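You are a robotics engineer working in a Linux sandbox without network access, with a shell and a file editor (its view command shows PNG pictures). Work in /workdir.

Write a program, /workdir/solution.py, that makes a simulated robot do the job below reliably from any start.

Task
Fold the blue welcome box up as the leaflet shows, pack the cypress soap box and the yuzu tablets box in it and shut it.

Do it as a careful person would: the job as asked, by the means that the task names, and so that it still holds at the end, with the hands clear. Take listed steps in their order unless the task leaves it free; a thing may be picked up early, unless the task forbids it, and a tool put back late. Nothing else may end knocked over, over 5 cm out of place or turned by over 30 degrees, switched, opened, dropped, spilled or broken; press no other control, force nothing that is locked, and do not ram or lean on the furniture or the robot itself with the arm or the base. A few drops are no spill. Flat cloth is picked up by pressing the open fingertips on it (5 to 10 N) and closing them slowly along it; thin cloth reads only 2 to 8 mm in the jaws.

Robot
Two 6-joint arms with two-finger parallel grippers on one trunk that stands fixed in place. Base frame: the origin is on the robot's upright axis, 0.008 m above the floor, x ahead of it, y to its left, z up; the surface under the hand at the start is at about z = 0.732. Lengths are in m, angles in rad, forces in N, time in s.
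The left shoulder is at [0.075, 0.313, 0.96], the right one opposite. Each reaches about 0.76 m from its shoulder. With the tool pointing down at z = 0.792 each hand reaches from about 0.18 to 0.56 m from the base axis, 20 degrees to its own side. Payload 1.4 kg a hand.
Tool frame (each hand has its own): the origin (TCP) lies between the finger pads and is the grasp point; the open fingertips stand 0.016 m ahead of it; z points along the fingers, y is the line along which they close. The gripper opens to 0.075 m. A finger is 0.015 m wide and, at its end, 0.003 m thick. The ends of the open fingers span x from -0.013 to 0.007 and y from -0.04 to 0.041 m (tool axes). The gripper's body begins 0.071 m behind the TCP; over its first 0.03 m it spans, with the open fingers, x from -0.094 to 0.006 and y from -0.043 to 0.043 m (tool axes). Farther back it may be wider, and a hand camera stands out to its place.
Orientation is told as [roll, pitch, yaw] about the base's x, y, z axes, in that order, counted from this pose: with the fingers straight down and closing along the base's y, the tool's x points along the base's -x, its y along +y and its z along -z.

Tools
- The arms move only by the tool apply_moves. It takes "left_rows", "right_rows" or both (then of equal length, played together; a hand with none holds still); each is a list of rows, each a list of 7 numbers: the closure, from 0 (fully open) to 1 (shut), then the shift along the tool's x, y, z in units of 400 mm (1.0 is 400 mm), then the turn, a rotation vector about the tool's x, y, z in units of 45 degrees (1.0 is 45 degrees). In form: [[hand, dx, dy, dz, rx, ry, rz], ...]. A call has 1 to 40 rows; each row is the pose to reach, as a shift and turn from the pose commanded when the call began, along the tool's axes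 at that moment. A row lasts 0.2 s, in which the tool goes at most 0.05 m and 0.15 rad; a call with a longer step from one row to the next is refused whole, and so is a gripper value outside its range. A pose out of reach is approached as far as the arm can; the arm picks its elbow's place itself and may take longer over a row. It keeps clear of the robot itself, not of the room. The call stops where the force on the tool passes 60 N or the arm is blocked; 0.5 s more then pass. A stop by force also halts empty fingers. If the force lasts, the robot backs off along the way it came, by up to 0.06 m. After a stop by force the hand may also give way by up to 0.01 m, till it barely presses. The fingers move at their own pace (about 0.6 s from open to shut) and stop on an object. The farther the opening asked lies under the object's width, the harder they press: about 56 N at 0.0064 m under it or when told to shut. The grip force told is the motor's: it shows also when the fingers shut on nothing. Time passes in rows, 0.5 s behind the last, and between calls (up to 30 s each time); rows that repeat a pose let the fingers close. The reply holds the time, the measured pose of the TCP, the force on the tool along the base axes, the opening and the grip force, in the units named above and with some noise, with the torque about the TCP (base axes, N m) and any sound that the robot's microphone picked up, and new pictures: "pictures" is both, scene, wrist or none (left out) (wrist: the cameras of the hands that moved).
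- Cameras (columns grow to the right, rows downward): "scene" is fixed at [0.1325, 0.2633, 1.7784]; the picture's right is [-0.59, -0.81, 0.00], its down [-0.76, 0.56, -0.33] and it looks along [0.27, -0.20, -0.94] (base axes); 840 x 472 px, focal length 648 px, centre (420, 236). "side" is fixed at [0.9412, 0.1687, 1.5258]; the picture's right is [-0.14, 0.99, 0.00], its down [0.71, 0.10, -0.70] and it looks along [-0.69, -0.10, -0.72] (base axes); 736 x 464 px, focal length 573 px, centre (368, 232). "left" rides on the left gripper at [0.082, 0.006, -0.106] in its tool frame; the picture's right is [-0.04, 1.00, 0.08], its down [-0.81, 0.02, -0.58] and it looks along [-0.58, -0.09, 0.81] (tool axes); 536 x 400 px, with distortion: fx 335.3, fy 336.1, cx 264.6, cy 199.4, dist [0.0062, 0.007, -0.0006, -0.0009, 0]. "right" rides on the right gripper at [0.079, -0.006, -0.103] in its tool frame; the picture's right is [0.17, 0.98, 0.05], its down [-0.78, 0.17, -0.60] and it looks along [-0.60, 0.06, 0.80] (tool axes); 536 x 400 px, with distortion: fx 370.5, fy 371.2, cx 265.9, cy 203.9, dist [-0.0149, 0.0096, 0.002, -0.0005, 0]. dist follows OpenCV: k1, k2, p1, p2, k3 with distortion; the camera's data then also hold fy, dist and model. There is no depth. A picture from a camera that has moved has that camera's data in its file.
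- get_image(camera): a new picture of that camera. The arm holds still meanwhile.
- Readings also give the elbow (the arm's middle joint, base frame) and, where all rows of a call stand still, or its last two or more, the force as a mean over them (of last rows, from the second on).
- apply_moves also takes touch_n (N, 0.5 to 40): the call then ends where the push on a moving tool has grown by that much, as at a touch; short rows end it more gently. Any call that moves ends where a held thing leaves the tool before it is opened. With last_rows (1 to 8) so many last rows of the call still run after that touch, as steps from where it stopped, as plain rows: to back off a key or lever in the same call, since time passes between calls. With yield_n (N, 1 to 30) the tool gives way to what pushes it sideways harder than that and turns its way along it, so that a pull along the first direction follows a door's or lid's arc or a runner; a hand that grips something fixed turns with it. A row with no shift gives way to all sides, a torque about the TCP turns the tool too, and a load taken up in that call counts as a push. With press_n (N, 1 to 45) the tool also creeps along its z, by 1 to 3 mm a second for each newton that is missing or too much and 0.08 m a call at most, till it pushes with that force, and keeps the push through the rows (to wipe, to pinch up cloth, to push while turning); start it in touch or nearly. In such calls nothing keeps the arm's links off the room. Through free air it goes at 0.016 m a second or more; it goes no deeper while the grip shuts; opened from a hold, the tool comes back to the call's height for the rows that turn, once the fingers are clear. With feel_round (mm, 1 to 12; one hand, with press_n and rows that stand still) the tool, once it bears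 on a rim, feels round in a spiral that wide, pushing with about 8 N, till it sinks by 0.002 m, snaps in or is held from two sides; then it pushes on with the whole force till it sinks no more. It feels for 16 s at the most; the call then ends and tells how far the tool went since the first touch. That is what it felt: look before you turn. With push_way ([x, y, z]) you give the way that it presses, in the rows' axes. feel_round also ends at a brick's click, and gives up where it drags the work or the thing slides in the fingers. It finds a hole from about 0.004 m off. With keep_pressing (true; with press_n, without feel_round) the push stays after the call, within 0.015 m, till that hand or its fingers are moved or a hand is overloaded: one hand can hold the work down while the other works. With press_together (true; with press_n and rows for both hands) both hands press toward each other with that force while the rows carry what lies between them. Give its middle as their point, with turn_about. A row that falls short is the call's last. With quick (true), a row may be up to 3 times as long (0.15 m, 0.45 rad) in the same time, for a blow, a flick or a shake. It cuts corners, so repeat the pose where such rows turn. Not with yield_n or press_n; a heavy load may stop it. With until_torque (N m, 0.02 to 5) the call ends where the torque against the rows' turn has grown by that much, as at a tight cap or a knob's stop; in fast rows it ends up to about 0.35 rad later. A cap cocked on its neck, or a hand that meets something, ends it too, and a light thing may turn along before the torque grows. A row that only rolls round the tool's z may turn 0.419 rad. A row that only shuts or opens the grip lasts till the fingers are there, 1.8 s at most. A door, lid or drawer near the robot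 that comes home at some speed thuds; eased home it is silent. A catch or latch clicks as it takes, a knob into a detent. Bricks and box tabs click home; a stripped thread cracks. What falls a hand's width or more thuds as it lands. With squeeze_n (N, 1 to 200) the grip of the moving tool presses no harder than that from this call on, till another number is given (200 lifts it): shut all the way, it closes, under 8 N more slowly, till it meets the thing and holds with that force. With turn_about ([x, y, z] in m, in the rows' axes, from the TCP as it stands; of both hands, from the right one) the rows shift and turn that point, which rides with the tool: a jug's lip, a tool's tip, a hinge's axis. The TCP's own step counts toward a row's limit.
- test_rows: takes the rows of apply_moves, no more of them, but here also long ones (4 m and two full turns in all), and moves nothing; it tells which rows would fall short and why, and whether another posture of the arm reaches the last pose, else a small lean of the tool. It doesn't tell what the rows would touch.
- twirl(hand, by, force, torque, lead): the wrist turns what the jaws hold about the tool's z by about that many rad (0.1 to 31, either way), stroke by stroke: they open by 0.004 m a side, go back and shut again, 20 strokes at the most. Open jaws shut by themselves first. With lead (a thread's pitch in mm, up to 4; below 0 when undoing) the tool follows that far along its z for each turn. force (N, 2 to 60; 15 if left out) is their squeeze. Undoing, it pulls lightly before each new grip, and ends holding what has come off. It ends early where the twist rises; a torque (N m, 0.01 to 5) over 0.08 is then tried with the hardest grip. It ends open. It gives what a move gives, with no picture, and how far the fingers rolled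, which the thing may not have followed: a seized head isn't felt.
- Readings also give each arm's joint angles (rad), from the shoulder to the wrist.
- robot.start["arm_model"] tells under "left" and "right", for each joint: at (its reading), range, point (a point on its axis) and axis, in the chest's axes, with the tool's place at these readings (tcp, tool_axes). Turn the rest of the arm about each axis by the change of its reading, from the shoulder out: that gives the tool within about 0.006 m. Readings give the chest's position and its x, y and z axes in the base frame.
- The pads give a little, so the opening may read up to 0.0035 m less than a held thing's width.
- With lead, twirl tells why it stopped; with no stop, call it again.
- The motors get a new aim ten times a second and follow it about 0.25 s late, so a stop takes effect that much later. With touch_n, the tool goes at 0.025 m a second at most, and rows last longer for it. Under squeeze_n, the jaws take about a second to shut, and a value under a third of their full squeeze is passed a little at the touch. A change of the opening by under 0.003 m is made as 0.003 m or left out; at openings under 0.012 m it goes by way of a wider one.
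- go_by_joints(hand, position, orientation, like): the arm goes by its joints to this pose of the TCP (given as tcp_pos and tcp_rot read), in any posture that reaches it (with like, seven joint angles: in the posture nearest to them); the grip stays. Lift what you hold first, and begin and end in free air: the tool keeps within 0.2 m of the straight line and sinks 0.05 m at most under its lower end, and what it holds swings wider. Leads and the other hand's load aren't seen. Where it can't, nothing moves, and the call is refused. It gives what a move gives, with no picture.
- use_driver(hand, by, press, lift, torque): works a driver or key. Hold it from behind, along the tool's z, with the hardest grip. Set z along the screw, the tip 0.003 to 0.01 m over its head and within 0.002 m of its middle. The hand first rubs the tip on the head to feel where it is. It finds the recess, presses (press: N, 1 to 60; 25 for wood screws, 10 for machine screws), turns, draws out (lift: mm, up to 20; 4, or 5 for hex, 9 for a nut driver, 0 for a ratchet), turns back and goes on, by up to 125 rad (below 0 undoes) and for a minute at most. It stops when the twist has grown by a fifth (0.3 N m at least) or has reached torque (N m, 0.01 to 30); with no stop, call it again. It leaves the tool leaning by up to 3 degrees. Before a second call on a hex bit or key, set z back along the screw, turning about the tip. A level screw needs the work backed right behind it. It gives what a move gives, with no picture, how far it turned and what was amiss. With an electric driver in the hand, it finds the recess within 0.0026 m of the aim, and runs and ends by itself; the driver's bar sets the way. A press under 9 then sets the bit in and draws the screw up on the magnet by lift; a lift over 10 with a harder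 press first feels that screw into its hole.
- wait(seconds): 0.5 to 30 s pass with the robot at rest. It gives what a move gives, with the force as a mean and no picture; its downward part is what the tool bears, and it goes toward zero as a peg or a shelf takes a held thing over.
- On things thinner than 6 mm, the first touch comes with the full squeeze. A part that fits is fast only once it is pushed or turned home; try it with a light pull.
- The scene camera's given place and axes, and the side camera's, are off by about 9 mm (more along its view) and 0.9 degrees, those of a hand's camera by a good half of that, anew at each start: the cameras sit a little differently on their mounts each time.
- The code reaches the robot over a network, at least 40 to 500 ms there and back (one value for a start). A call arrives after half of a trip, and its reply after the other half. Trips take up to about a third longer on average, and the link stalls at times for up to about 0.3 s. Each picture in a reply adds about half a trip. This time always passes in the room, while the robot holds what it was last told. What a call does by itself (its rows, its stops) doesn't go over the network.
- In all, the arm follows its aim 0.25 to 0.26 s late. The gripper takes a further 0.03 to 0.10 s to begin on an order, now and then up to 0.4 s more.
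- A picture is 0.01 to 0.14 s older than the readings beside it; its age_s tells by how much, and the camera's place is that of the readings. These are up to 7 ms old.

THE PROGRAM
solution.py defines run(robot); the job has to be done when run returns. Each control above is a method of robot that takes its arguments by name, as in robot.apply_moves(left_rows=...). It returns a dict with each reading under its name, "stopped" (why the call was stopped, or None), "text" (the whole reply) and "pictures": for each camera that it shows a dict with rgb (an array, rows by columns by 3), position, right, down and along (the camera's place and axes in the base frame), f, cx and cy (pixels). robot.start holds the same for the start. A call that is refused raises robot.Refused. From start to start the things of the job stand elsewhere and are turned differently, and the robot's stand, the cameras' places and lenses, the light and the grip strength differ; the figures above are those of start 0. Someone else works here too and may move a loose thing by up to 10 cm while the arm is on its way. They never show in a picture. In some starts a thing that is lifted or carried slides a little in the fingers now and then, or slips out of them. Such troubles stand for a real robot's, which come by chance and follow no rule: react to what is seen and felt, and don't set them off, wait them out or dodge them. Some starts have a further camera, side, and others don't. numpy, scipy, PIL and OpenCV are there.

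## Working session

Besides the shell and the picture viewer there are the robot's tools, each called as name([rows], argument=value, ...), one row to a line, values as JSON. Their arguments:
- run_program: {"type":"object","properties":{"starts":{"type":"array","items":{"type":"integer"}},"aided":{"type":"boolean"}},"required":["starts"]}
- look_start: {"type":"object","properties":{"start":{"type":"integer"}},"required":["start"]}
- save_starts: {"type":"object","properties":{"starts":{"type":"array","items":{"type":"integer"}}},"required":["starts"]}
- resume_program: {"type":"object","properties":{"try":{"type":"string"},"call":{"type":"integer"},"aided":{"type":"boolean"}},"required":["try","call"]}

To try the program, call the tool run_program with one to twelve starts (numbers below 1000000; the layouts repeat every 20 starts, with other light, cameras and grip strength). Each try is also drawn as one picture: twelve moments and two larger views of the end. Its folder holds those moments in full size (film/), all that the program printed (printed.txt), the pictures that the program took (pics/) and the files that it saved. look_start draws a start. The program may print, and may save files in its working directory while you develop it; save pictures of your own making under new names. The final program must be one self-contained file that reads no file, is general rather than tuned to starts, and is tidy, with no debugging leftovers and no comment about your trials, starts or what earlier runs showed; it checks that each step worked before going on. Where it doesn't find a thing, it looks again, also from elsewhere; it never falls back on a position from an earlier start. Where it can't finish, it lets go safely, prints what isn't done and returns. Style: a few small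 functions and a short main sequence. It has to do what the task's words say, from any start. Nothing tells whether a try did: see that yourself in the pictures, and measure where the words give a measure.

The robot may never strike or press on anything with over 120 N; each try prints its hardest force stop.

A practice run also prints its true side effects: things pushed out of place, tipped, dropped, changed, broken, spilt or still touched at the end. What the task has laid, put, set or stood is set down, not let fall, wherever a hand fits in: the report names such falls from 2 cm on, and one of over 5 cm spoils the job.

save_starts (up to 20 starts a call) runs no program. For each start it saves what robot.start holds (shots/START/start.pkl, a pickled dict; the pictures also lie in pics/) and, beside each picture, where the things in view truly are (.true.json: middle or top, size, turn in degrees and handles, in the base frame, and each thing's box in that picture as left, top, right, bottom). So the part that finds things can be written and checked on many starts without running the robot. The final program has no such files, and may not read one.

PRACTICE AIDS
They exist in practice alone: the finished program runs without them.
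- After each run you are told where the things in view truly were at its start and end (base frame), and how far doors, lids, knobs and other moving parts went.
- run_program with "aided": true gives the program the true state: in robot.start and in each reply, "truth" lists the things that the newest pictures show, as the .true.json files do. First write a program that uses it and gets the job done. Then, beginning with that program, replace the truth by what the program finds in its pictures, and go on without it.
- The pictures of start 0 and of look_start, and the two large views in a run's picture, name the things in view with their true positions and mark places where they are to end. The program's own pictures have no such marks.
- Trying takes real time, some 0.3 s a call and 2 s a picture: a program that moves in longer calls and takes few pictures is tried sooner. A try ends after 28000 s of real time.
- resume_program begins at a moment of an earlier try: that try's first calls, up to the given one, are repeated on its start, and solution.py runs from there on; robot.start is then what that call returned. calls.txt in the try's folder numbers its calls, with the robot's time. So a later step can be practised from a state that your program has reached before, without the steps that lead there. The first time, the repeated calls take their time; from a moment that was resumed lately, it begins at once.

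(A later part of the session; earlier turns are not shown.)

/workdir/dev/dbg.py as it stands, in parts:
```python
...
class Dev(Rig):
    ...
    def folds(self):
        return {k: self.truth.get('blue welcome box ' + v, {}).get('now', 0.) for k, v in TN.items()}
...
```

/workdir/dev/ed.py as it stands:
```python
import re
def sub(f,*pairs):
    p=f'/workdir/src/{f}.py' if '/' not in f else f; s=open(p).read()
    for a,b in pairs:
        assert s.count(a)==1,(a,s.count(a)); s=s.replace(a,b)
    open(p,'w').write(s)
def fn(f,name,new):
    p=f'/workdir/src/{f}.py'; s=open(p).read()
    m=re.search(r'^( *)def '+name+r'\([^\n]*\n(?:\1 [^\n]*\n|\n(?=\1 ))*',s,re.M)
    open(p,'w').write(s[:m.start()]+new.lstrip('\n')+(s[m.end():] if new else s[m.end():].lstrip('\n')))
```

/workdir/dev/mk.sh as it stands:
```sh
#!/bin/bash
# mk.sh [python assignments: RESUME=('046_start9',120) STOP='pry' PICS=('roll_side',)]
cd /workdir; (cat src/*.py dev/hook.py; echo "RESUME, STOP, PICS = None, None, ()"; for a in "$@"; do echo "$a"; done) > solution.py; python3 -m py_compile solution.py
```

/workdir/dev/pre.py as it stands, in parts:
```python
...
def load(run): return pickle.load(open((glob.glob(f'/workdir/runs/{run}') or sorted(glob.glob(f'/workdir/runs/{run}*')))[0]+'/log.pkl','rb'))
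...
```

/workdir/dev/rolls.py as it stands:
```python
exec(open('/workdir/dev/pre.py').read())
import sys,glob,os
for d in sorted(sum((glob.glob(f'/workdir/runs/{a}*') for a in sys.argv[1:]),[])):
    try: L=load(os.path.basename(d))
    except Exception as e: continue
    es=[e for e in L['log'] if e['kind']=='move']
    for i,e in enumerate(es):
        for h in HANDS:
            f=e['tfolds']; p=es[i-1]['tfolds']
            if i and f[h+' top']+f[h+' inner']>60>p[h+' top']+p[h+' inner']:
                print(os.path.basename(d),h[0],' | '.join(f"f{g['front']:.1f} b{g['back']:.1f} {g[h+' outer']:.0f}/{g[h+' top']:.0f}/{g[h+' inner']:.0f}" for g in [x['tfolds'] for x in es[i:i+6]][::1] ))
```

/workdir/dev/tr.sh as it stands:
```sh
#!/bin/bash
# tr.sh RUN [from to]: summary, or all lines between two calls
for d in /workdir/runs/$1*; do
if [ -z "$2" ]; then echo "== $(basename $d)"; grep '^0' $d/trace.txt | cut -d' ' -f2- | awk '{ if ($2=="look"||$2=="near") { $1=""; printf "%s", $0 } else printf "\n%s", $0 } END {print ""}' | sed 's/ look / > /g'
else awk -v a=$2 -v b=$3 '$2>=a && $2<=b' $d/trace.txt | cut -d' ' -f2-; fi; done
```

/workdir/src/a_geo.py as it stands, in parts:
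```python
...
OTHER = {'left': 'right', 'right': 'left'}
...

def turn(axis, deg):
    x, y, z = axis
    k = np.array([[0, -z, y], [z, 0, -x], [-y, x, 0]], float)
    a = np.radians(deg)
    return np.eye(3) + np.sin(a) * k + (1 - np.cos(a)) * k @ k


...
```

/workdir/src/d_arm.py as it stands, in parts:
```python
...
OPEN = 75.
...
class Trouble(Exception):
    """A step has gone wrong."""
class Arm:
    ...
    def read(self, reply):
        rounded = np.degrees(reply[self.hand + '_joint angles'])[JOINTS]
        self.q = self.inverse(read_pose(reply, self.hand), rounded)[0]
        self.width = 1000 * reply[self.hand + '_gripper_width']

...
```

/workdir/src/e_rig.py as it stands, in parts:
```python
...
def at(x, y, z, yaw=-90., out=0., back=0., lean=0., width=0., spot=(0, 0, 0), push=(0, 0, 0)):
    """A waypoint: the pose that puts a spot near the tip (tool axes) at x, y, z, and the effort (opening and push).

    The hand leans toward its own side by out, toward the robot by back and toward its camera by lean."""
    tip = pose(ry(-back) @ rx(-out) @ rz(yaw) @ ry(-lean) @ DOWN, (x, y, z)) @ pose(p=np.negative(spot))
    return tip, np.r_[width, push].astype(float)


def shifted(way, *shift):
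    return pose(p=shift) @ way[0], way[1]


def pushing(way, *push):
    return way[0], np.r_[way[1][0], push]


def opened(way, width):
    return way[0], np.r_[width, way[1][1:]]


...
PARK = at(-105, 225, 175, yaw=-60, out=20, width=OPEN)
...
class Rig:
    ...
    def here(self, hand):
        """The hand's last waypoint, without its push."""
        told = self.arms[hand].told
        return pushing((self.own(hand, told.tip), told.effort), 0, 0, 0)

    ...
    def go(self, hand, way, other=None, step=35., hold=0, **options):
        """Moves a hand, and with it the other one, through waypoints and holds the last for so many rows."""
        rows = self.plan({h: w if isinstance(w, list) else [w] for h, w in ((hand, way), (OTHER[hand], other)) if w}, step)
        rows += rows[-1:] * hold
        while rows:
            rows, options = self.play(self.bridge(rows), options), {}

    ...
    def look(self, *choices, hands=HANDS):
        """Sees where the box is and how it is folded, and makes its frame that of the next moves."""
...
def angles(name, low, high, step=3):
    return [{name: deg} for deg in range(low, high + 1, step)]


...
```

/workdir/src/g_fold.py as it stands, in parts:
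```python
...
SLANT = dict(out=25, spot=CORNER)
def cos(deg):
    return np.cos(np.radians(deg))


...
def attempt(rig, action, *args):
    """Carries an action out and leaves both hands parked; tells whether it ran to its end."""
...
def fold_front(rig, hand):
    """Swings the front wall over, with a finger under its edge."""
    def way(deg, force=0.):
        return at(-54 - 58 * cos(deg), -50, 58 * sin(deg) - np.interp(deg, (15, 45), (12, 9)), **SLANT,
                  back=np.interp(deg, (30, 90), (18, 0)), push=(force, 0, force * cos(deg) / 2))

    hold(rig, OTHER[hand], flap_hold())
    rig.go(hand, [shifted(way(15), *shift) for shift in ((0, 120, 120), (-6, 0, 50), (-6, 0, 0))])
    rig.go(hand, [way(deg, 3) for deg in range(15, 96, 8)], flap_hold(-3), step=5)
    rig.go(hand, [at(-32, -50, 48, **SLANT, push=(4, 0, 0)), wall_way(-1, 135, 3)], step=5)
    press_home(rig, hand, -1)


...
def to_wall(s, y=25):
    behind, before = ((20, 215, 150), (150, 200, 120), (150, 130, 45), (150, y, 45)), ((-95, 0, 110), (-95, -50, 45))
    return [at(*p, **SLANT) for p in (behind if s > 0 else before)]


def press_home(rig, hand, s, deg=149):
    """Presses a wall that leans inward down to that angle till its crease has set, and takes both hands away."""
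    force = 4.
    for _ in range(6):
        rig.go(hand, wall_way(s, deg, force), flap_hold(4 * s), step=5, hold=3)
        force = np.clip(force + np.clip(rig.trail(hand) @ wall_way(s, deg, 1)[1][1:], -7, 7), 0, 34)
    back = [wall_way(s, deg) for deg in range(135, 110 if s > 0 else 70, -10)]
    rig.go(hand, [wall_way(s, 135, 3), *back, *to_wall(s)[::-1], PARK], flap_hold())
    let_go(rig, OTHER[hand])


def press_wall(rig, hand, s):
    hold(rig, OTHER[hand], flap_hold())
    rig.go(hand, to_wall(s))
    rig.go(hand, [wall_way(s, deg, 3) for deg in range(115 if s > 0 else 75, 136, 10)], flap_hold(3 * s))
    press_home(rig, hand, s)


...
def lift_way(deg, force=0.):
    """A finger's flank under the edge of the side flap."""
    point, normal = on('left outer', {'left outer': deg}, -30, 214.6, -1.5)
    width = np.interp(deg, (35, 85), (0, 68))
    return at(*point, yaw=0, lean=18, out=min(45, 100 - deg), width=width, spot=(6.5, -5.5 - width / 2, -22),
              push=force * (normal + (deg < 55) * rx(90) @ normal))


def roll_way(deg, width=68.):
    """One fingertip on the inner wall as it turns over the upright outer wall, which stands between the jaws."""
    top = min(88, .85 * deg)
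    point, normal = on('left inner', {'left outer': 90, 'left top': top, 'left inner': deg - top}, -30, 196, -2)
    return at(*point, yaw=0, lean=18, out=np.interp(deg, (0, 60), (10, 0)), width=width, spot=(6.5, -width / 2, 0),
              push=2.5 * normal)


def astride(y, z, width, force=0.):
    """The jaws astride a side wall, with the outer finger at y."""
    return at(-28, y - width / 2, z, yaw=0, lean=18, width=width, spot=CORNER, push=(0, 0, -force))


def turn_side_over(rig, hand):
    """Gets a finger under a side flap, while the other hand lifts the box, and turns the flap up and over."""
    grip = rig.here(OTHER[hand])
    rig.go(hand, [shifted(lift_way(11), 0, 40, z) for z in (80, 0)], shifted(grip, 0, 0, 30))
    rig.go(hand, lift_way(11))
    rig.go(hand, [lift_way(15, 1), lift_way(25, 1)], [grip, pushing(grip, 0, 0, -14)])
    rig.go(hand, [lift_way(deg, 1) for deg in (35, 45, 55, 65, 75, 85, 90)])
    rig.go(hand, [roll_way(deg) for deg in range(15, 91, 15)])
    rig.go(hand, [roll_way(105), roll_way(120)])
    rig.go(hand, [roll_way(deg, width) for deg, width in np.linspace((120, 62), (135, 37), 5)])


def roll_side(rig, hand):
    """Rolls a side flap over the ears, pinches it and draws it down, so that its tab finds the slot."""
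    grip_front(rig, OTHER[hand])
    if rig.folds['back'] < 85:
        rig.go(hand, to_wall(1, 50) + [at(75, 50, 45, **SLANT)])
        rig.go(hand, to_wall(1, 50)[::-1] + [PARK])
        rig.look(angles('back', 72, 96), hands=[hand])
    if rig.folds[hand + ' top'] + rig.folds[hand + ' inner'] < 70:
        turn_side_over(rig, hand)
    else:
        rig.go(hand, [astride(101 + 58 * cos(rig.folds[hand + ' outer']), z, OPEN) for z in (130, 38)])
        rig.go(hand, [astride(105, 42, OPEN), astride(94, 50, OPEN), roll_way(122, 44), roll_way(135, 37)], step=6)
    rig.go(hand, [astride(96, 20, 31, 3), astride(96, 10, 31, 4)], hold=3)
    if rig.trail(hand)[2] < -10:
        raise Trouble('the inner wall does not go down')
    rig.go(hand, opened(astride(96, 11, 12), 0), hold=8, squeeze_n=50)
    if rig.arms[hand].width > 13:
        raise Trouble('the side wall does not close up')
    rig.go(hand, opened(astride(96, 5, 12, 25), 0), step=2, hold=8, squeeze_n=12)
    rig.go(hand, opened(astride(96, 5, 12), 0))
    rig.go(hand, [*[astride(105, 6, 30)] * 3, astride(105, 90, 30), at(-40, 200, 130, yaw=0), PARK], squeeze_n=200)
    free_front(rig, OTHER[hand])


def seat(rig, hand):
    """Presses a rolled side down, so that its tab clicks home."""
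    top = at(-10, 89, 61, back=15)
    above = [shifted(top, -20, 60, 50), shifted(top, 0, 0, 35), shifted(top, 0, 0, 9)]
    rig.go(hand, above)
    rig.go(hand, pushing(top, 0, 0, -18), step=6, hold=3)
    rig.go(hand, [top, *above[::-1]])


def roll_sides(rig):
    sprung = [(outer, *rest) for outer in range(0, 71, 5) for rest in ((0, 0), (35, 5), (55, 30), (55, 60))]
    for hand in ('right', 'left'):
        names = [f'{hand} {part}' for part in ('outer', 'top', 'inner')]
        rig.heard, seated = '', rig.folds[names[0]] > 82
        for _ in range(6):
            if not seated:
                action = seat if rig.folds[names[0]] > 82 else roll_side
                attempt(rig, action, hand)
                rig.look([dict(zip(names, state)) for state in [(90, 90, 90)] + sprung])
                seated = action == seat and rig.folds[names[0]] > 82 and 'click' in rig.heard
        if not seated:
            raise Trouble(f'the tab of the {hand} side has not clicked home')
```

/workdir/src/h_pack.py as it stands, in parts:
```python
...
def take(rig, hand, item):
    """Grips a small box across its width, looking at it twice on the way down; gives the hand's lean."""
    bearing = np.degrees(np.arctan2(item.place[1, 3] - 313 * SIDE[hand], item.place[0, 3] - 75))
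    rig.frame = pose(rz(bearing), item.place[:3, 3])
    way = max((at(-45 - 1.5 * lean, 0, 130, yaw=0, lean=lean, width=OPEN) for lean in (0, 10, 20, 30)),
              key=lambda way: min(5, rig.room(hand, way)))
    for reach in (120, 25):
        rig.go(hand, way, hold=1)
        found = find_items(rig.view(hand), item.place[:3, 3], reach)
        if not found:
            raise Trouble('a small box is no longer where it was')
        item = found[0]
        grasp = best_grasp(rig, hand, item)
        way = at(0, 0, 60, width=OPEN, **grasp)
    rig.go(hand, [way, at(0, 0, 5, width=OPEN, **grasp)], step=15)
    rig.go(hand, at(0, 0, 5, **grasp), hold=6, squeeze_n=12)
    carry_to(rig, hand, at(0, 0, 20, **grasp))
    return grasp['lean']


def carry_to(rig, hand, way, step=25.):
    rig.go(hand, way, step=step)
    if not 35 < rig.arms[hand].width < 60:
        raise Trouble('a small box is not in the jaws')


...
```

View /workdir/v/m.png

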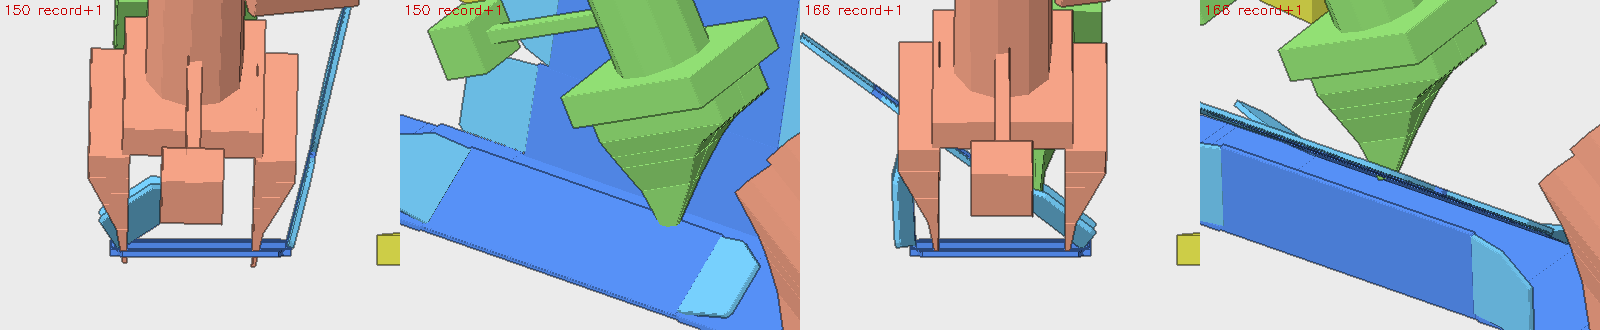

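```bash
cd /workdir; grep -n -B4 -A4 "crack" runs/055_start0/trace.txt | cut -c1-170; grep -h "take+1[5-9]" runs/055_start*/trace.txt runs/05[0-4]*/trace.txt | cut -c1-100 | grep " w" | head -30; python3 - <<'E'
import json
t=json.load(open('/workdir/shots/0/pics/000_scene.true.json'))
t=t if isinstance(t,list) else t.get('things',t)
for x in t:
    if 'soap' in x['name'] or 'tablets' in x['name']: print(x)
E
```

```text
264-0 315   near 0.57@447,397 e2,1,-3
265-1 316 take+7 || l -1,-1,61 e-1,-1,1
266-0 317   near 0.40@449,397 e3,2,1
267-1 318 take+14 || l -1,2,8 e-1,2,3
268:0 319 ! take+15 heard: crack
269-1 319 take+15 || l 0,3,6 e0,3,1 w36
270-1 320 take+16 || l 1,6,15 e1,6,-5 w36
271-1 321 put_in+5 || l -26,236,28 e-1,1,-2 w36
272-0 322   look 366,-29,5 e-1,-1,0 
1 66 take+15 || r 2,2,8 e2,2,3 w46
1 67 take+16 || r 1,-2,16 e1,-2,-4 w46
1 295 take+15 || r 2,1,6 e2,1,1 w46
1 296 take+16 || r -3,1,15 e-3,1,-5 w46
1 319 take+15 || l 0,3,6 e0,3,1 w36
1 320 take+16 || l 1,6,15 e1,6,-5 w36
1 66 take+15 || r 1,0,4 e1,0,-1 w48
1 67 take+16 || r 5,-2,12 e5,-2,-8 w48
1 66 take+15 || r 1,-1,6 e1,-1,1 w54
1 67 take+16 || r 5,-4,16 e5,-4,-4 w54
1 330 take+15 || r -1,2,5 e-1,2,0 w54
1 331 take+16 || r -7,2,11 e-7,2,-9 w54
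1 354 take+15 || l -1,0,6 e-1,0,1 w47
1 355 take+16 || l 2,3,15 e2,3,-5 w47
1 262 take+15 || r 4,-2,12 e4,-2,-8 w48
1 283 take+15 || l 3,3,13 e3,3,-7 w47
1 280 take+15 || r 1,-2,12 e1,-2,-8 w48
1 301 take+15 || l 3,5,11 e3,5,-9 w47
1 67 take+15 || r 1,-2,16 e1,-2,-4 w46
1 67 take+15 || r 5,-2,10 e5,-2,-10 w48
1 67 take+15 || r -1,-4,16 e-1,-4,-4 w46
1 67 take+15 || r 5,-4,15 e5,-4,-5 w54
{'name': 'cypress soap box', 'centre': [0.455, -0.228, 0.741], 'size': [0.07, 0.046, 0.018], 'yaw': -89.0, 'tilt': 0, 'foot_top_z': [0.732, 0.75], 'box': [520, 121, 568, 163]}
{'name': 'yuzu tablets box', 'centre': [0.445, 0.401, 0.741], 'size': [0.088, 0.044, 0.017], 'yaw': -53.0, 'tilt': 0, 'foot_top_z': [0.732, 0.749], 'box': [217, 323, 265, 386]}
```

```bash
cd /workdir
python3 - <<'E'
exec(open('dev/ed.py').read())
f='src/g_fold.py'
fn(f,'astride','''def astride(y, z, width, force=0., out=0.):
    """The jaws astride a side wall, with the outer fingertip at y and z."""
    return at(-28, y, z, yaw=0, lean=18, out=out, width=width, spot=(6.5, width / 2, 0), push=(0, 0, -force))
''')
fn(f,'turn_side_over','''def lift_side(rig, hand):
    """Gets a finger under a side flap, while the other hand lifts the box, and creases the flap."""
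    grip = rig.here(OTHER[hand])
    rig.go(hand, [shifted(lift_way(11), 0, 40, z) for z in (80, 0)], shifted(grip, 0, 0, 30))
    rig.go(hand, lift_way(11))
    rig.go(hand, [lift_way(15, 1), lift_way(25, 1)], [grip, pushing(grip, 0, 0, -14)])
    rig.go(hand, [lift_way(deg, 1) for deg in (35, 45, 55, 65, 75)], hold=5)
    rig.go(hand, [lift_way(55), shifted(lift_way(35), 0, 30, 0), shifted(lift_way(35), 0, 30, 70)])


def turn_side_over(rig, hand):
    """Turns a creased side flap up and over, whether it is still straight or has been rolled before."""
    outer = rig.folds[hand + ' outer']
    if rig.folds[hand + ' top'] + rig.folds[hand + ' inner'] < 70:
        rig.go(hand, [shifted(lift_way(15), 0, y, z) for y, z in ((40, 90), (40, 0), (0, 0))])
        rig.go(hand, [lift_way(deg, 1) for deg in (25, 35, 45, 55, 65, 75, 85, 90)])
        rig.go(hand, [roll_way(deg) for deg in range(15, 91, 15)])
        rig.go(hand, [roll_way(105), roll_way(120)])
        rig.go(hand, [roll_way(deg, width) for deg, width in np.linspace((120, 62), (135, 37), 5)])
    else:
        rig.go(hand, [astride(103 + 58 * cos(outer), z, OPEN, out=20) for z in (130, 36)])
        rig.go(hand, [astride(105, 42, OPEN, out=20), astride(94, 48, OPEN, out=20), astride(94, 48, 50, out=20),
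                      roll_way(108, 47), roll_way(122, 43), roll_way(135, 37)], step=6)
''')
sub(f,('''    if rig.folds['back'] < 85:
        rig.go(hand, to_wall(1, 50) + [at(75, 50, 45, **SLANT)])
        rig.go(hand, to_wall(1, 50)[::-1] + [PARK])
        rig.look(angles('back', 72, 96), hands=[hand])
    if rig.folds[hand + ' top'] + rig.folds[hand + ' inner'] < 70:
        turn_side_over(rig, hand)
    else:
        rig.go(hand, [astride(101 + 58 * cos(rig.folds[hand + ' outer']), z, OPEN) for z in (130, 38)])
        rig.go(hand, [astride(105, 42, OPEN), astride(94, 50, OPEN), roll_way(122, 44), roll_way(135, 37)], step=6)
''','''    if rig.folds[hand + ' outer'] < 22:
        lift_side(rig, hand)
    if rig.folds[OTHER[hand] + ' outer'] < 82:  # an ear on a leaning wall stands too high for the roll
        rig.go(hand, to_wall(1, 50) + [at(74, 50, 45, **SLANT)], hold=3)
        rig.go(hand, to_wall(1, 50)[::-1])
    rig.go(hand, PARK)
    rig.look(angles('back', 72, 96), side_states(hand), hands=[hand])
    turn_side_over(rig, hand)
'''),
('''def roll_side(rig, hand):''','''def side_states(hand):
    """How a side flap may stand: rolled, straight or sprung back."""
    sprung = [(outer, *rest) for outer in range(0, 71, 5) for rest in ((0, 0), (35, 5), (55, 30), (55, 60), (30, 62))]
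    return [dict(zip((hand + ' outer', hand + ' top', hand + ' inner'), state)) for state in [(90, 90, 90)] + sprung]


def roll_side(rig, hand):'''),
('''    rig.go(hand, opened(astride(96, 5, 12, 25), 0), step=2, hold=8, squeeze_n=12)
''','''    for squeeze in (22, 12):
        rig.go(hand, opened(astride(96, 6, 12, 34), 0), step=2, hold=6, squeeze_n=squeeze)
'''),
('''    press_home(rig, hand, s)
''','''    press_home(rig, hand, s, 154)
'''),
('press_home(rig, hand, -1)','press_home(rig, hand, -1, 149)'),('s, deg=149):','s, deg):'),
('pushing(top, 0, 0, -18)','pushing(top, 0, 0, -28)'))
fn(f,'roll_sides','''def roll_sides(rig):
    for hand in ('right', 'left'):
        rig.heard, seated = '', rig.folds[hand + ' outer'] > 82
        for _ in range(6):
            if not seated:
                action = seat if rig.folds[hand + ' outer'] > 82 else roll_side
                attempt(rig, action, hand)
                rig.look(side_states(hand))
                seated = action == seat and rig.folds[hand + ' outer'] > 82 and 'click' in rig.heard
        if not seated:
            raise Trouble(f'the tab of the {hand} side has not clicked home')
''')
sub('src/h_pack.py',("hold=6, squeeze_n=12)","hold=14, squeeze_n=5)"),("35 < rig.arms[hand].width < 60","38 < rig.arms[hand].width < 60"))
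E
dev/mk.sh "RESUME=('055_start1',212)"
```

```text
Traceback (most recent call last):
  File "<stdin>", line 3, in <module>
  File "<string>", line 8, in fn
FileNotFoundError: [Errno 2] No such file or directory: '/workdir/src/src/g_fold.py.py'
```

resume_program(try="055_start1", call=212, aided=true)

```text
start 1: the program ran to its end; ended at 803 s after 118 calls; force stops 0; side effects: none; picture: runs/056_start1/film.png
truly, at the start (base frame, m): blue welcome box middle [0.379, -0.088, 0.733], turned -105.0 degrees; cypress soap box middle [0.518, -0.433, 0.742], turned 79.0 degrees; blue welcome box inside top [0.382, -0.089, 0.735], turned -105.0 degrees; yuzu tablets box middle [0.606, 0.207, 0.741], turned -7.0 degrees; blue welcome box right inner wall middle [0.33, -0.267, 0.733], turned to -0.0 degrees (shut 90.0, open 0.0); blue welcome box right wall top middle [0.338, -0.237, 0.733], turned to -0.0 degrees (shut 90.0, open 0.0); blue pyjama top middle [0.74, 0.499, 0.766], its own corners (two of the hem, then the upper outer ends) [[0.758, 0.399, 0.735], [0.774, 0.49, 0.733], [0.821, 0.557, 0.736], [0.641, 0.479, 0.733]], the middle of its top edge [0.713, 0.599, 0.743], 23% lying open; blue welcome box left inner wall middle [0.427, 0.092, 0.733], turned to -0.0 degrees (shut 90.0, open 0.0); blue welcome box right outer wall middle [0.346, -0.206, 0.733], turned to -0.0 degrees (shut 90.0, open 0.0); blue welcome box right back ear middle [0.425, -0.217, 0.733], turned to 0.0 degrees (shut 90.0, open 0.0)
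truly, at the end (base frame, m): blue welcome box middle [0.372, 0.015, 0.733], turned -92.0 degrees; cypress soap box middle [0.518, -0.433, 0.742], turned 79.0 degrees; blue welcome box inside top [0.376, 0.014, 0.735], turned -92.0 degrees; yuzu tablets box middle [0.606, 0.207, 0.741], turned -7.0 degrees; blue welcome box right inner wall middle [0.368, -0.095, 0.803], turned to 64.0 degrees (shut 90.0, open 0.0); blue welcome box right wall top middle [0.367, -0.116, 0.782], turned to 25.6 degrees (shut 90.0, open 0.0); blue welcome box left front ear middle [0.345, 0.108, 0.763], turned to 85.1 degrees (shut 90.0, open 0.0); blue welcome box left inner wall middle [0.38, 0.201, 0.734], turned to 0.0 degrees (shut 90.0, open 0.0); blue welcome box left lid wing middle [0.445, 0.115, 0.84], turned to 1.3 degrees (shut 90.0, open 0.0); blue welcome box right lid wing middle [0.437, -0.091, 0.84], turned to -1.4 degrees (shut 90.0, open 0.0); blue welcome box left wall top middle [0.379, 0.169, 0.734], turned to -0.0 degrees (shut 90.0, open 0.0); blue welcome box right front ear middle [0.338, -0.075, 0.763], turned to 87.1 degrees (shut 90.0, open 0.0); blue welcome box right outer wall middle [0.368, -0.097, 0.756], turned to 51.3 degrees (shut 90.0, open 0.0); blue welcome box left outer wall middle [0.377, 0.137, 0.734], turned to 0.0 degrees (shut 90.0, open 0.0); blue welcome box left back ear middle [0.41, 0.105, 0.764], turned to 84.6 degrees (shut 90.0, open 0.0); blue welcome box right back ear middle [0.403, -0.078, 0.764], turned to 85.6 degrees (shut 90.0, open 0.0)
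truly, parts that move: blue welcome box right inner wall turns from 90 (shut) to 0 (open) degrees: -0 at the start, -0.1 to 112.3 on the way, 64 at the end; blue welcome box right wall top turns from 90 (shut) to 0 (open) degrees: -0 at the start, -0.5 to 71.2 on the way, 25.6 at the end; blue welcome box left inner wall turns from 90 (shut) to 0 (open) degrees: -0 at the start, -0 to 0.1 on the way, 0 at the end; blue welcome box right outer wall turns from 90 (shut) to 0 (open) degrees: -0 at the start, -0.1 to 90.3 on the way, 51.3 at the end; blue welcome box right back ear turns from 90 (shut) to 0 (open) degrees: 0 at the start, -13.6 to 148.7 on the way, 85.6 at the end; blue welcome box right front ear turns from 90 (shut) to 0 (open) degrees: -0 at the start, -24.6 to 151.2 on the way, 87.1 at the end; blue welcome box left wall top turns from 90 (shut) to 0 (open) degrees: -0 at the start, -0.1 to 0.1 on the way, -0 at the end; blue welcome box left outer wall turns from 90 (shut) to 0 (open) degrees: -0 at the start, -0.1 to 1.8 on the way, 0 at the end
FAILED the tab of the right side has not clicked home 1096 s
```

```bash
cd /workdir; dev/tr.sh 056; python3 dev/rolls.py 056; grep -h "take+1[5-9]\|put_in+" runs/056*/trace.txt | cut -c1-100
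```

```text
== 056_start1

212 roll_side right > 375,-5,-1 e1,0,0 front90+0 back75-0 lfe86-0 lbe85-0 rfe87+2 rbe86-0 > 375,-4,-1 e1,1,0 back84+1 > 373,4,-2 e0,-1,0 ro51-1 rt40+14 ri64-5
240 roll_side right > 371,4,-2 e1,0,0 > 371,5,-2 e0,0,0 back84+1
253 TROUBLE the inner wall does not go down > 372,10,-3 e2,-1,0 front84+0 ro51-4 rt24+33 ri64-32
258 roll_side right > 370,10,-3 e1,0,0 front90-1 rt24+32 ri64-31 > 369,9,-3 e0,0,0 back84+2 rt24+31 ri64-30
271 TROUBLE the inner wall does not go down > 371,10,-3 e1,0,1 ro51-3 rt25+31 ri64-31
276 roll_side right > 369,11,-3 e1,0,0 rt25+31 ri64-30 > 368,10,-3 e0,0,0 back84+1 rt25+29 ri64-29
289 TROUBLE the inner wall does not go down > 369,11,-3 e1,-1,1 front85+1 ro51-3 rt26+30 ri64-31
294 roll_side right > 369,12,-4 e0,1,-1 front90-2 rt26+31 ri64-29 > 369,12,-3 e0,0,0 back84+2 rt26+29 ri64-28
307 TROUBLE the inner wall does not go down > 370,12,-3 e1,-1,1 ro51-3 rt26+31 ri64-31
312 roll_side right > 372,12,-3 e1,0,0 rt26+31 ri64-29 > 370,12,-4 e-1,0,0 back84+1 rt26+29 ri64-29
325 TROUBLE the inner wall does not go down > 368,12,-3 e2,-1,0 front86+1 ro51-3 rt26+31 ri64-31
330 FAILED the tab of the right side has not clicked home
056_start1 r f90.4 b80.0 90/64/22 | f90.4 b80.4 90/66/52 | f90.4 b80.9 90/69/71 | f90.4 b81.2 90/70/89 | f90.5 b81.3 90/68/112 | f90.3 b81.4 90/71/110
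```

```bash
cd /workdir; cat dev/ed.py
python3 - <<'E'
exec(open('dev/ed.py').read())
f='g_fold'
fn(f,'astride','''def astride(y, z, width, force=0., out=0.):
    """The jaws astride a side wall, with the outer fingertip at y and z."""
    return at(-28, y, z, yaw=0, lean=18, out=out, width=width, spot=(6.5, width / 2, 0), push=(0, 0, -force))
''')
fn(f,'turn_side_over','''def lift_side(rig, hand):
    """Gets a finger under a side flap, while the other hand lifts the box, and creases the flap."""
    grip = rig.here(OTHER[hand])
    rig.go(hand, [shifted(lift_way(11), 0, 40, z) for z in (80, 0)], shifted(grip, 0, 0, 30))
    rig.go(hand, lift_way(11))
    rig.go(hand, [lift_way(15, 1), lift_way(25, 1)], [grip, pushing(grip, 0, 0, -14)])
    rig.go(hand, [lift_way(deg, 1) for deg in (35, 45, 55, 65, 75)], hold=5)
    rig.go(hand, [lift_way(55), shifted(lift_way(35), 0, 30, 0), shifted(lift_way(35), 0, 30, 70)])


def turn_side_over(rig, hand):
    """Turns a creased side flap up and over, whether it is still straight or has been rolled before."""
    if rig.folds[hand + ' top'] + rig.folds[hand + ' inner'] < 70:
        rig.go(hand, [shifted(lift_way(15), 0, y, z) for y, z in ((40, 90), (40, 0), (0, 0))])
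        rig.go(hand, [lift_way(deg, 1) for deg in (25, 35, 45, 55, 65, 75, 85, 90)])
        rig.go(hand, [roll_way(deg) for deg in range(15, 91, 15)])
        rig.go(hand, [roll_way(105), roll_way(120)])
        rig.go(hand, [roll_way(deg, width) for deg, width in np.linspace((120, 62), (135, 37), 5)])
    else:
        rig.go(hand, [astride(103 + 58 * cos(rig.folds[hand + ' outer']), z, OPEN, out=20) for z in (130, 36)])
        rig.go(hand, [astride(105, 42, OPEN, out=20), astride(94, 48, OPEN, out=20), astride(94, 48, 50, out=20),
                      roll_way(108, 47), roll_way(122, 43), roll_way(135, 37)], step=6)
''')
sub(f,('''    if rig.folds['back'] < 85:
        rig.go(hand, to_wall(1, 50) + [at(75, 50, 45, **SLANT)])
        rig.go(hand, to_wall(1, 50)[::-1] + [PARK])
        rig.look(angles('back', 72, 96), hands=[hand])
    if rig.folds[hand + ' top'] + rig.folds[hand + ' inner'] < 70:
        turn_side_over(rig, hand)
    else:
        rig.go(hand, [astride(101 + 58 * cos(rig.folds[hand + ' outer']), z, OPEN) for z in (130, 38)])
        rig.go(hand, [astride(105, 42, OPEN), astride(94, 50, OPEN), roll_way(122, 44), roll_way(135, 37)], step=6)
''','''    if rig.folds[hand + ' outer'] < 22:
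        lift_side(rig, hand)
    if rig.folds[OTHER[hand] + ' outer'] < 82:  # the ear of a leaning wall stands too high for the roll
        rig.go(hand, to_wall(1, 50) + [at(74, 50, 45, **SLANT)], hold=3)
        rig.go(hand, to_wall(1, 50)[::-1])
    rig.go(hand, PARK)
    rig.look(angles('back', 72, 96), side_states(hand), hands=[hand])
    turn_side_over(rig, hand)
'''),
('''def roll_side(rig, hand):''','''def side_states(hand):
    """How a side flap may stand: rolled, straight or sprung back."""
    sprung = [(outer, *rest) for outer in range(0, 71, 5) for rest in ((0, 0), (35, 5), (55, 30), (55, 60), (30, 62))]
    return [dict(zip((hand + ' outer', hand + ' top', hand + ' inner'), state)) for state in [(90, 90, 90)] + sprung]


def roll_side(rig, hand):'''),
('''    rig.go(hand, opened(astride(96, 5, 12, 25), 0), step=2, hold=8, squeeze_n=12)
''','''    for squeeze in (22, 12):
        rig.go(hand, opened(astride(96, 6, 12, 34), 0), step=2, hold=6, squeeze_n=squeeze)
'''),
('''    press_home(rig, hand, s)
''','''    press_home(rig, hand, s, 154)
'''),
('press_home(rig, hand, -1)','press_home(rig, hand, -1, 149)'),('s, deg=149):','s, deg):'),
('pushing(top, 0, 0, -18)','pushing(top, 0, 0, -28)'))
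fn(f,'roll_sides','''def roll_sides(rig):
    for hand in ('right', 'left'):
        rig.heard, seated = '', rig.folds[hand + ' outer'] > 82
        for _ in range(6):
            if not seated:
                action = seat if rig.folds[hand + ' outer'] > 82 else roll_side
                attempt(rig, action, hand)
                rig.look(side_states(hand))
                seated = action == seat and rig.folds[hand + ' outer'] > 82 and 'click' in rig.heard
        if not seated:
            raise Trouble(f'the tab of the {hand} side has not clicked home')
''')
sub('h_pack',("hold=6, squeeze_n=12)","hold=14, squeeze_n=5)"),("35 < rig.arms[hand].width < 60","38 < rig.arms[hand].width < 60"))
E
dev/mk.sh "RESUME=('055_start1',212)"; grep -c lift_side solution.py
```

```text
import re
def sub(f,*pairs):
    p=f'/workdir/src/{f}.py' if '/' not in f else f; s=open(p).read()
    for a,b in pairs:
        assert s.count(a)==1,(a,s.count(a)); s=s.replace(a,b)
    open(p,'w').write(s)
def fn(f,name,new):
    p=f'/workdir/src/{f}.py'; s=open(p).read()
    m=re.search(r'^( *)def '+name+r'\([^\n]*\n(?:\1 [^\n]*\n|\n(?=\1 ))*',s,re.M)
    open(p,'w').write(s[:m.start()]+new.lstrip('\n')+(s[m.end():] if new else s[m.end():].lstrip('\n')))
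2
```

resume_program(try="055_start1", call=212, aided=true)

```text
start 1: the program ran to its end; ended at 894 s after 151 calls; force stops 1, the hardest at 136 N; side effects: welcome box front is still touched; picture: runs/057_start1/film.png
truly, at the start (base frame, m): blue welcome box middle [0.379, -0.088, 0.733], turned -105.0 degrees; cypress soap box middle [0.518, -0.433, 0.742], turned 79.0 degrees; blue welcome box inside top [0.382, -0.089, 0.735], turned -105.0 degrees; yuzu tablets box middle [0.606, 0.207, 0.741], turned -7.0 degrees; blue welcome box right inner wall middle [0.33, -0.267, 0.733], turned to -0.0 degrees (shut 90.0, open 0.0); blue welcome box right wall top middle [0.338, -0.237, 0.733], turned to -0.0 degrees (shut 90.0, open 0.0); blue pyjama top middle [0.74, 0.499, 0.766], its own corners (two of the hem, then the upper outer ends) [[0.758, 0.399, 0.735], [0.774, 0.49, 0.733], [0.821, 0.557, 0.736], [0.641, 0.479, 0.733]], the middle of its top edge [0.713, 0.599, 0.743], 23% lying open; blue welcome box left inner wall middle [0.427, 0.092, 0.733], turned to -0.0 degrees (shut 90.0, open 0.0); blue welcome box right outer wall middle [0.346, -0.206, 0.733], turned to -0.0 degrees (shut 90.0, open 0.0); blue welcome box right back ear middle [0.425, -0.217, 0.733], turned to 0.0 degrees (shut 90.0, open 0.0)
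truly, at the end (base frame, m): blue welcome box middle [0.379, 0.002, 0.733], turned -90.0 degrees; cypress soap box middle [0.518, -0.433, 0.742], turned 79.0 degrees; blue welcome box inside top [0.383, 0.002, 0.735], turned -90.0 degrees; yuzu tablets box middle [0.606, 0.207, 0.741], turned -7.0 degrees; blue welcome box front wall middle [0.328, 0.002, 0.762], turned to 91.3 degrees (shut 90.0, open 0.0); blue welcome box right inner wall middle [0.379, -0.084, 0.763], turned to 88.6 degrees (shut 90.0, open 0.0); blue welcome box left front ear middle [0.34, 0.111, 0.761], turned to 30.9 degrees (shut 90.0, open 0.0); blue welcome box right outer wall middle [0.379, -0.091, 0.763], turned to 89.5 degrees (shut 90.0, open 0.0); blue welcome box right wall top middle [0.379, -0.088, 0.791], turned to 90.7 degrees (shut 90.0, open 0.0); blue welcome box right back ear middle [0.409, -0.088, 0.762], turned to 89.4 degrees (shut 90.0, open 0.0); blue welcome box left outer wall middle [0.379, 0.125, 0.734], turned to 0.6 degrees (shut 90.0, open 0.0); blue welcome box left wall top middle [0.379, 0.157, 0.736], turned to 26.7 degrees (shut 90.0, open 0.0); blue welcome box back wall middle [0.431, 0.002, 0.763], turned to 88.8 degrees (shut 90.0, open 0.0); blue welcome box left inner wall middle [0.379, 0.185, 0.75], turned to -0.0 degrees (shut 90.0, open 0.0); blue welcome box left back ear middle [0.409, 0.095, 0.762], turned to 84.0 degrees (shut 90.0, open 0.0); blue welcome box right lid wing middle [0.436, -0.101, 0.842], turned to -8.7 degrees (shut 90.0, open 0.0)
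truly, parts that move: blue welcome box right inner wall turns from 90 (shut) to 0 (open) degrees: -0 at the start, -0 to 113.4 on the way, 88.6 at the end; blue welcome box right wall top turns from 90 (shut) to 0 (open) degrees: -0 at the start, -0.5 to 91.3 on the way, 90.7 at the end; blue welcome box left inner wall turns from 90 (shut) to 0 (open) degrees: -0 at the start, -0.2 to 13.8 on the way, -0 at the end; blue welcome box right outer wall turns from 90 (shut) to 0 (open) degrees: -0 at the start, -0 to 90.4 on the way, 89.5 at the end; blue welcome box right back ear turns from 90 (shut) to 0 (open) degrees: 0 at the start, 0 to 90.8 on the way, 89.4 at the end; blue welcome box right front ear turns from 90 (shut) to 0 (open) degrees: 87.1 at the start, 86.6 to 89.9 on the way, 89.4 at the end; blue welcome box left front ear turns from 90 (shut) to 0 (open) degrees: 86.1 at the start, 30.8 to 90.4 on the way, 30.9 at the end; blue welcome box left wall top turns from 90 (shut) to 0 (open) degrees: 0 at the start, 0 to 27.4 on the way, 26.7 at the end
FAILED a move was stopped: stopped in row 3 (left hand): the force on the tool passed its limit at 136 N (the readings are from after the stop); the commanded pose is now the measured one 663 s
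```

```bash
cd /workdir; dev/tr.sh 057; dev/tr.sh 057 218 250;  grep -h "take+1[5-9]\|put_in+" runs/057*/trace.txt | cut -c1-100
```

```text
== 057_start1

212 roll_side right > 374,-5,-1 e1,-1,0 front90+0 back75-0 lfe86-0 lbe85-0 rfe87+2 rbe86-0 > 375,-2,-1 e1,0,0 back84+1 ro30+0 rt1-0 ri1+0 > 371,9,-4 e2,-1,0 front90-4 ro51+0 rt48+6 ri65-6
245 roll_side right > 369,9,-4 e1,0,0 > 369,10,-4 e0,1,0 back84+1 ro51-1 rt48+7 ri65-5
261 ! roll_side+18 right hand : row 6 (row 6: the arm would meet the robot's body; short by 0.006 m and 0.017 rad)
262 ! roll_side+18 right hand : row 1 (row 1: the arm would meet the robot's body; short by 0.013 m and 0.035 rad)
263 ! roll_side+19 heard: click > 260,-116,-5 e0,-1,0 front78+1 back76-0 rw-9+4 ro51+39 rt44+46 ri67+23
270 seat right
272 ! seat+5 right hand : row 1 (row 1: the arm would meet the robot's body; short by 0.01 m and 0.035 rad) > 282,-89,-3 e0,-1,0 lfe52+38 rbe80+4 ro46+5 rt48+7 ri67-7
277 roll_side right > 378,-4,0 e1,0,1 front90-0 lfe52+38 > 377,-4,0 e0,0,1 back84+1 lfe52+38 rbe86-2 ro46+0 rt48+6 ri67-7
295 ! roll_side+18 heard: click > 369,13,-2 e0,0,0 back88+0 lfe52+40 ro90+0 rt85+4 ri94-6
303 seat right > 370,12,-2 e1,0,0 lfe52+41 ro90+0 rt91-2 ri88+1
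310 roll_side left > 370,13,-2 e2,0,0 lfe52+42 > 368,9,-2 e0,0,0 back89-1 lfe53+41 lo-0-2 lt23-22 li-0+1
332 ! roll_side+18 left hand : row 6 (row 6: the arm would meet the robot's body; short by 0.006 m and 0.017 rad)
333 ! roll_side+18 left hand : row 1 (row 1: the arm would meet the robot's body; short by 0.011 m and 0.035 rad) > 351,-5,5 e-1,-3,1 lfe31+63 lw-11-0 lo0+11 lt27-24 li-0+2
341 roll_side left > 375,2,1 e1,-3,1 lfe31+63 lt27-22 > 374,-2,0 e1,-2,1 back89-1 lfe31+62 lo1+8 lt27-23 li-0+3
362 TROUBLE the inner wall does not go down
363 ! retreat+8 left hand : row 2 (row 2: the arm would meet the robot's body; short by 0.005 m and 0.017 rad)
363 ! retreat+8 stopped in row 3 (left hand): the force on the tool passed its limit at 136 N (the readings are from after the stop); the commanded pose is 
363 FAILED a move was stopped: stopped in row 3 (left hand): the force on the tool passed its limit at 136 N (the readings are from after the stop); the commanded pose is now the measured one
218   look 374,-5,-1 e1,-1,0 front90+0 back75-0 lfe86-0 lbe85-0 rfe87+2 rbe86-0
219 lift_side+3 floor=13 front=77|box -2,3,0| l -52,49,52 e-3,2,-3 w2 r -17,244,7 e0,1,1
220 lift_side+4 |box -2,4,0| r -17,205,6 e0,2,0
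221 lift_side+5 floor=0 front=90 ro=13 rt=8 ri=8|box 0,4,0| l -53,51,24 e-3,3,-1 w2 r -16,196,33 e1,2,-1
222 lift_side+6 ro=68|box 0,4,0| r -16,146,90 e1,-2,3
223 lift_side+7 rt=1 ri=1|box 0,4,0| r -20,215,119 e-3,1,-4
224 roll_side+6 back=91 lid=5 ro=30|box 0,4,0| r 83,44,49 e9,0,1
225 roll_side+7 back=84 lid=1|box 0,4,0| r 22,209,154 e2,0,1
226 roll_side+8 |box 0,4,0| r -103,222,177 e2,-3,2
228   look 375,-2,-1 e1,0,0 back84+1 ro30+0 rt1-0 ri1+0
229 turn_side_over+3 || r -18,203,15 e-1,2,1
230 turn_side_over+4 rfe=89 rbe=89 ro=88 rt=5 ri=4|| r -17,128,98 e0,-2,1
231 turn_side_over+5 floor=2 front=92 ro=90 rt=65 ri=23|| r -20,86,68 e3,3,3
232 turn_side_over+6 ri=53|| r -19,90,49 e4,4,4
233 turn_side_over+7 floor=0 front=90 ro=88 rt=86|| r -19,81,37 e5,4,0
234 roll_side+11 rt=90 ri=66|| r -20,80,13 e1,0,1
235 roll_side+14 ro=90 rt=70 ri=110|| r -20,91,13 e2,1,0 w9
236 roll_side+18 || r -27,94,5 e-5,4,-3 w9
237 roll_side+18 || r -27,94,5 e-5,4,-3 w9
238 roll_side+19 || r -20,90,13 e2,0,6 w9
239 roll_side+20 rfe=87 rbe=86 ri=65|| r -104,225,177 e1,0,2
240 free_front+2 || l -52,45,26 e-2,1,1 w2
241 free_front+3 ro=51 rt=48|box -6,11,-3| l -105,224,175 e0,-1,0
242 park+2 |box -6,11,-3| l -106,224,175 e-1,-1,0 r -106,226,176 e-1,1,1
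245   look 371,9,-4 e2,-1,0 front90-4 ro51+0 rt48+6 ri65-6
245 roll_side right
246 grip_front+3 front=86|| l -54,45,26 e0,0,1
247 grip_front+4 front=90 back=82|box -3,1,0| l -55,46,24 e-1,1,-1 w2
248 grip_front+5 || l -54,47,24 e-1,2,-1 w2
249 grip_front+9 || l -55,47,23 e-2,2,-2 w2
```

```bash
cd /workdir; dev/tr.sh 057 255 267; dev/tr.sh 057 288 299;  python3 dev/rolls.py 057; sed -n '235,238p' runs/057_start1/calls.txt | cut -c1-200
```

```text
256   look 369,10,-4 e0,1,0 back84+1 ro51-1 rt48+7 ri65-5
257 turn_side_over+9 || r -20,105,53 e2,-1,3
258 turn_side_over+10 rfe=89 rbe=89 ro=86 rt=58 ri=84|| r -24,84,36 e0,7,-1
259 roll_side+11 ro=88 rt=68 ri=90|| r -26,83,8 e-4,2,-4
260 roll_side+14 ro=90 ri=113|| r -24,92,9 e-3,2,-4 w9
261 ! roll_side+18 right hand : row 6 (row 6: the arm would meet the robot's body; short by 0.006 m and 0.017 rad)
261 roll_side+18 || r -31,97,0 e-9,7,-8 w9
262 ! roll_side+18 right hand : row 1 (row 1: the arm would meet the robot's body; short by 0.013 m and 0.035 rad)
262 roll_side+18 rt=77 ri=103|| r -30,96,-1 e-9,6,-9 w9
263 ! roll_side+19 heard: click
263 roll_side+19 rt=80 ri=100|| r -29,95,1 e-7,5,-6 w9
264 roll_side+20 floor=22 front=79 back=77 rt=37 ri=86 rw=-9|box -9,-133,-13| r -45,199,146 e60,-26,-29
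265 free_front+2 rbe=91 rt=40 ri=83|box -11,-130,-13| l -52,-60,89 e-1,-104,64 w3
266 free_front+3 floor=0 lid=-1 lw=-0 rfe=87 rbe=85 ro=51 rt=44 ri=67|box -100,-132,-1| l -107,225,172 e-2,0,-3
267 park+2 |box -100,-132,-1| l -104,226,175 e1,1,0 r -125,242,152 e-20,17,-23
289   look 377,-4,0 e0,0,1 back84+1 lfe52+38 rbe86-2 ro46+0 rt48+6 ri67-7
290 turn_side_over+9 || r -22,107,52 e0,-2,2
291 turn_side_over+10 rfe=89 rbe=89 ro=86 rt=58 ri=84|| r -24,82,36 e0,5,0
292 roll_side+11 ro=88 rt=67 ri=90|| r -26,81,9 e-4,0,-3
293 roll_side+14 ro=90 rt=69 ri=111|| r -26,91,9 e-4,1,-4 w9
294 roll_side+18 || r -33,94,0 e-11,4,-8 w9
295 ! roll_side+18 heard: click
295 roll_side+18 front=90 back=88 rt=86 ri=95|| r -33,94,-2 e-11,4,-10 w9
296 roll_side+19 || r -27,90,7 e-5,0,0 w9
297 roll_side+20 lid=1|| r -104,223,174 e1,-2,-1
298 free_front+2 || l -51,45,27 e-1,-3,2 w2
299 free_front+3 |box -8,16,-2| l -107,224,171 e-2,-1,-4
057_start1 r f91.9 b83.6 90/65/23 | f91.5 b83.6 90/67/53 | f90.3 b83.2 88/86/53 | f90.2 b83.7 90/90/66 | f90.3 b83.7 90/70/110 | f90.3 b83.7 90/70/110
235 590.6 s apply_moves
236 593.9 s apply_moves
237 596.2 s apply_moves
238 598.5 s apply_moves
```

```bash
cd /workdir; sed -n '260,264p' runs/057_start1/calls.txt; grep -h -o "out of reach.*" runs/*/printed.txt | cut -c1-260 | sort | uniq | head -20; grep -h "short by" runs/*/trace.txt | cut -c1-200 | head -20
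```

```text
260 654.6 s apply_moves
261 656.7 s apply_moves
262 658.5 s apply_moves
263 659.6 s apply_moves
264 664.4 s apply_moves
out of reach  right 10 [ 28.  87.   6.  84.  90. -45.]
out of reach 30 left 103 [ 30.  83.   5.  87.  69. -65.]
out of reach 30 left 73 [ 32.  79.  10.  84.  71. -63.]
out of reach 30 left 92 [ 30.  80.   9.  87.  69. -64.]
out of reach 30 left 98 [ 30.  82.   7.  87.  69. -64.]
out of reach 50 left 23 [ 33.  77.  12.  73.  75. -63.]
out of reach 50 left 395 [ 35. 119.   2.  86.  80. -62.]
out of reach 75 left 16 [ 34.  67.  34.  66.  72. -62.]
out of reach 75 left 17 [ 34.  67.  35.  68.  71. -62.]
out of reach 90 left 13 [ 34.  67.  35.  67.  71. -61.]
out of reach 90 left 14 [ 34.  85.   2.  83.  71. -62.]
out of reach 90 right 2 [  8.  29. 127.  -2.  36. 115.]
out of reach at left 115 [ 30.  58.  31.  72.  72. -66.]
out of reach at right 10 [ 36.  18. 166. -38.  88. 115.]
out of reach back right 14 [ 10.  30. 127.  -6.  37. 115.]
out of reach back right 20 [ 11.  30. 127.  -8.  38. 115.]
out of reach back right 25 [ 12.  30. 126.  -9.  38. 115.]
out of reach back right 7 [  9.  29. 127.  -4.  36. 115.]
out of reach off left 13 [ 34.  71.  26.  70.  71. -62.]
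out of reach off left 22 [ 34.  63.  26.  74.  71. -62.]
0 114 ! pry+7 right hand : row 8 (row 8: the arm would meet the robot's body; short by 0.019 m and 0.0 rad)
0 115 ! pry+8 right hand : row 2 (row 2: the arm would meet the robot's body; short by 0.006 m and 0.0 rad)
0 116 ! pry+9 right hand : row 1 (row 1: the arm would meet the robot's body; short by 0.017 m and 0.035 rad)
0 117 ! pry+10 right hand : row 2 (row 2: the arm would meet the robot's body; short by 0.013 m and 0.035 rad)
0 124 ! pry+8 right hand : row 6 (row 6: the arm would meet the robot's body; short by 0.012 m and 0.035 rad)
0 125 ! pry+9 right hand : row 1 (row 1: the arm would meet the robot's body; short by 0.01 m and 0.017 rad)
0 103 ! slide+13 right hand : row 4 (row 4: the arm would meet the robot's body; short by 0.004 m and 0.017 rad)
0 104 ! slide+17 right hand : row 1 (row 1: the arm would meet the robot's body; short by 0.007 m and 0.017 rad)
0 105 ! slide+17 right hand : row 3 (row 3: the arm would meet the robot's body; short by 0.004 m and 0.0 rad)
0 106 ! slide+17 right hand : row 8 (row 8: the arm would meet the robot's body; short by 0.006 m and 0.017 rad)
0 107 ! slide+17 right hand : row 1 (row 1: the arm would meet the robot's body; short by 0.009 m and 0.017 rad)
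0 118 ! slide+13 right hand : row 5 (row 5: the arm would meet the robot's body; short by 0.035 m and 0.087 rad)
0 124 ! slide+13 right hand : row 4 (row 4: the arm would meet the robot's body; short by 0.007 m and 0.017 rad)
0 125 ! slide+17 right hand : row 1 (row 1: the arm would meet the robot's body; short by 0.009 m and 0.017 rad)
0 126 ! slide+17 right hand : row 4 (row 4: the arm would meet the robot's body; short by 0.003 m and 0.0 rad)
0 127 ! slide+17 right hand : row 4 (row 4: the arm would meet the robot's body; short by 0.007 m and 0.017 rad)
0 261 ! roll_side+18 right hand : row 6 (row 6: the arm would meet the robot's body; short by 0.006 m and 0.017 rad)
0 262 ! roll_side+18 right hand : row 1 (row 1: the arm would meet the robot's body; short by 0.013 m and 0.035 rad)
0 272 ! seat+5 right hand : row 1 (row 1: the arm would meet the robot's body; short by 0.01 m and 0.035 rad)
0 332 ! roll_side+18 left hand : row 6 (row 6: the arm would meet the robot's body; short by 0.006 m and 0.017 rad)
```

```bash
cd /workdir; grep -h "short by" runs/0[0-4]*/printed.txt | cut -c1-330 | head -12; grep -l "short by" runs/*/printed.txt
```

```text
left hand out of reach, approached as far as the arm can: row 15 (row 15: joint 6 at its end (1 is at the shoulder); short by 0.017 m and 0.14 rad)
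  !  right hand out of reach, approached as far as the arm can: row 2 (row 2: the arm would meet the other arm; short by 0.003 m and 0.0 rad)
  !  right hand out of reach, approached as far as the arm can: row 2 (row 2: the arm would meet the other arm; short by 0.004 m and 0.0 rad)
  !  right hand out of reach, approached as far as the arm can: row 1 (row 1: the arm would meet the other arm; short by 0.004 m and 0.0 rad)
  !  right hand out of reach, approached as far as the arm can: row 1 (row 1: the arm would meet the other arm; short by 0.004 m and 0.0 rad)
  ! 11  left hand : row 10 (row 10: the arm would meet the robot's body; short by 0.008 m and 0.0 rad)
  ! 12 down left hand : row 1 (row 1: the arm would meet the robot's body; short by 0.003 m and 0.0 rad)
  ! 13 press left hand : row 1 (row 1: the arm would meet the robot's body; short by 0.005 m and 0.017 rad)
  ! 11 before left hand : row 9 (row 9: the arm would meet the robot's body; short by 0.006 m and 0.0 rad)
  ! 5  right hand : row 8 (row 8: the arm would meet the robot's body; short by 0.01 m and 0.035 rad)
  ! 6 shut right hand : row 1 (row 1: the arm would meet the robot's body; short by 0.01 m and 0.035 rad)
  ! 7 tilt right hand : row 1 (row 1: the arm would meet the robot's body; short by 0.009 m and 0.052 rad)
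runs/003_start9/printed.txt
runs/007_start9/printed.txt
runs/008_start9/printed.txt
runs/015_start9/printed.txt
runs/018_start9/printed.txt
runs/025_start9/printed.txt
runs/036_start9/printed.txt
runs/040_start9/printed.txt
```

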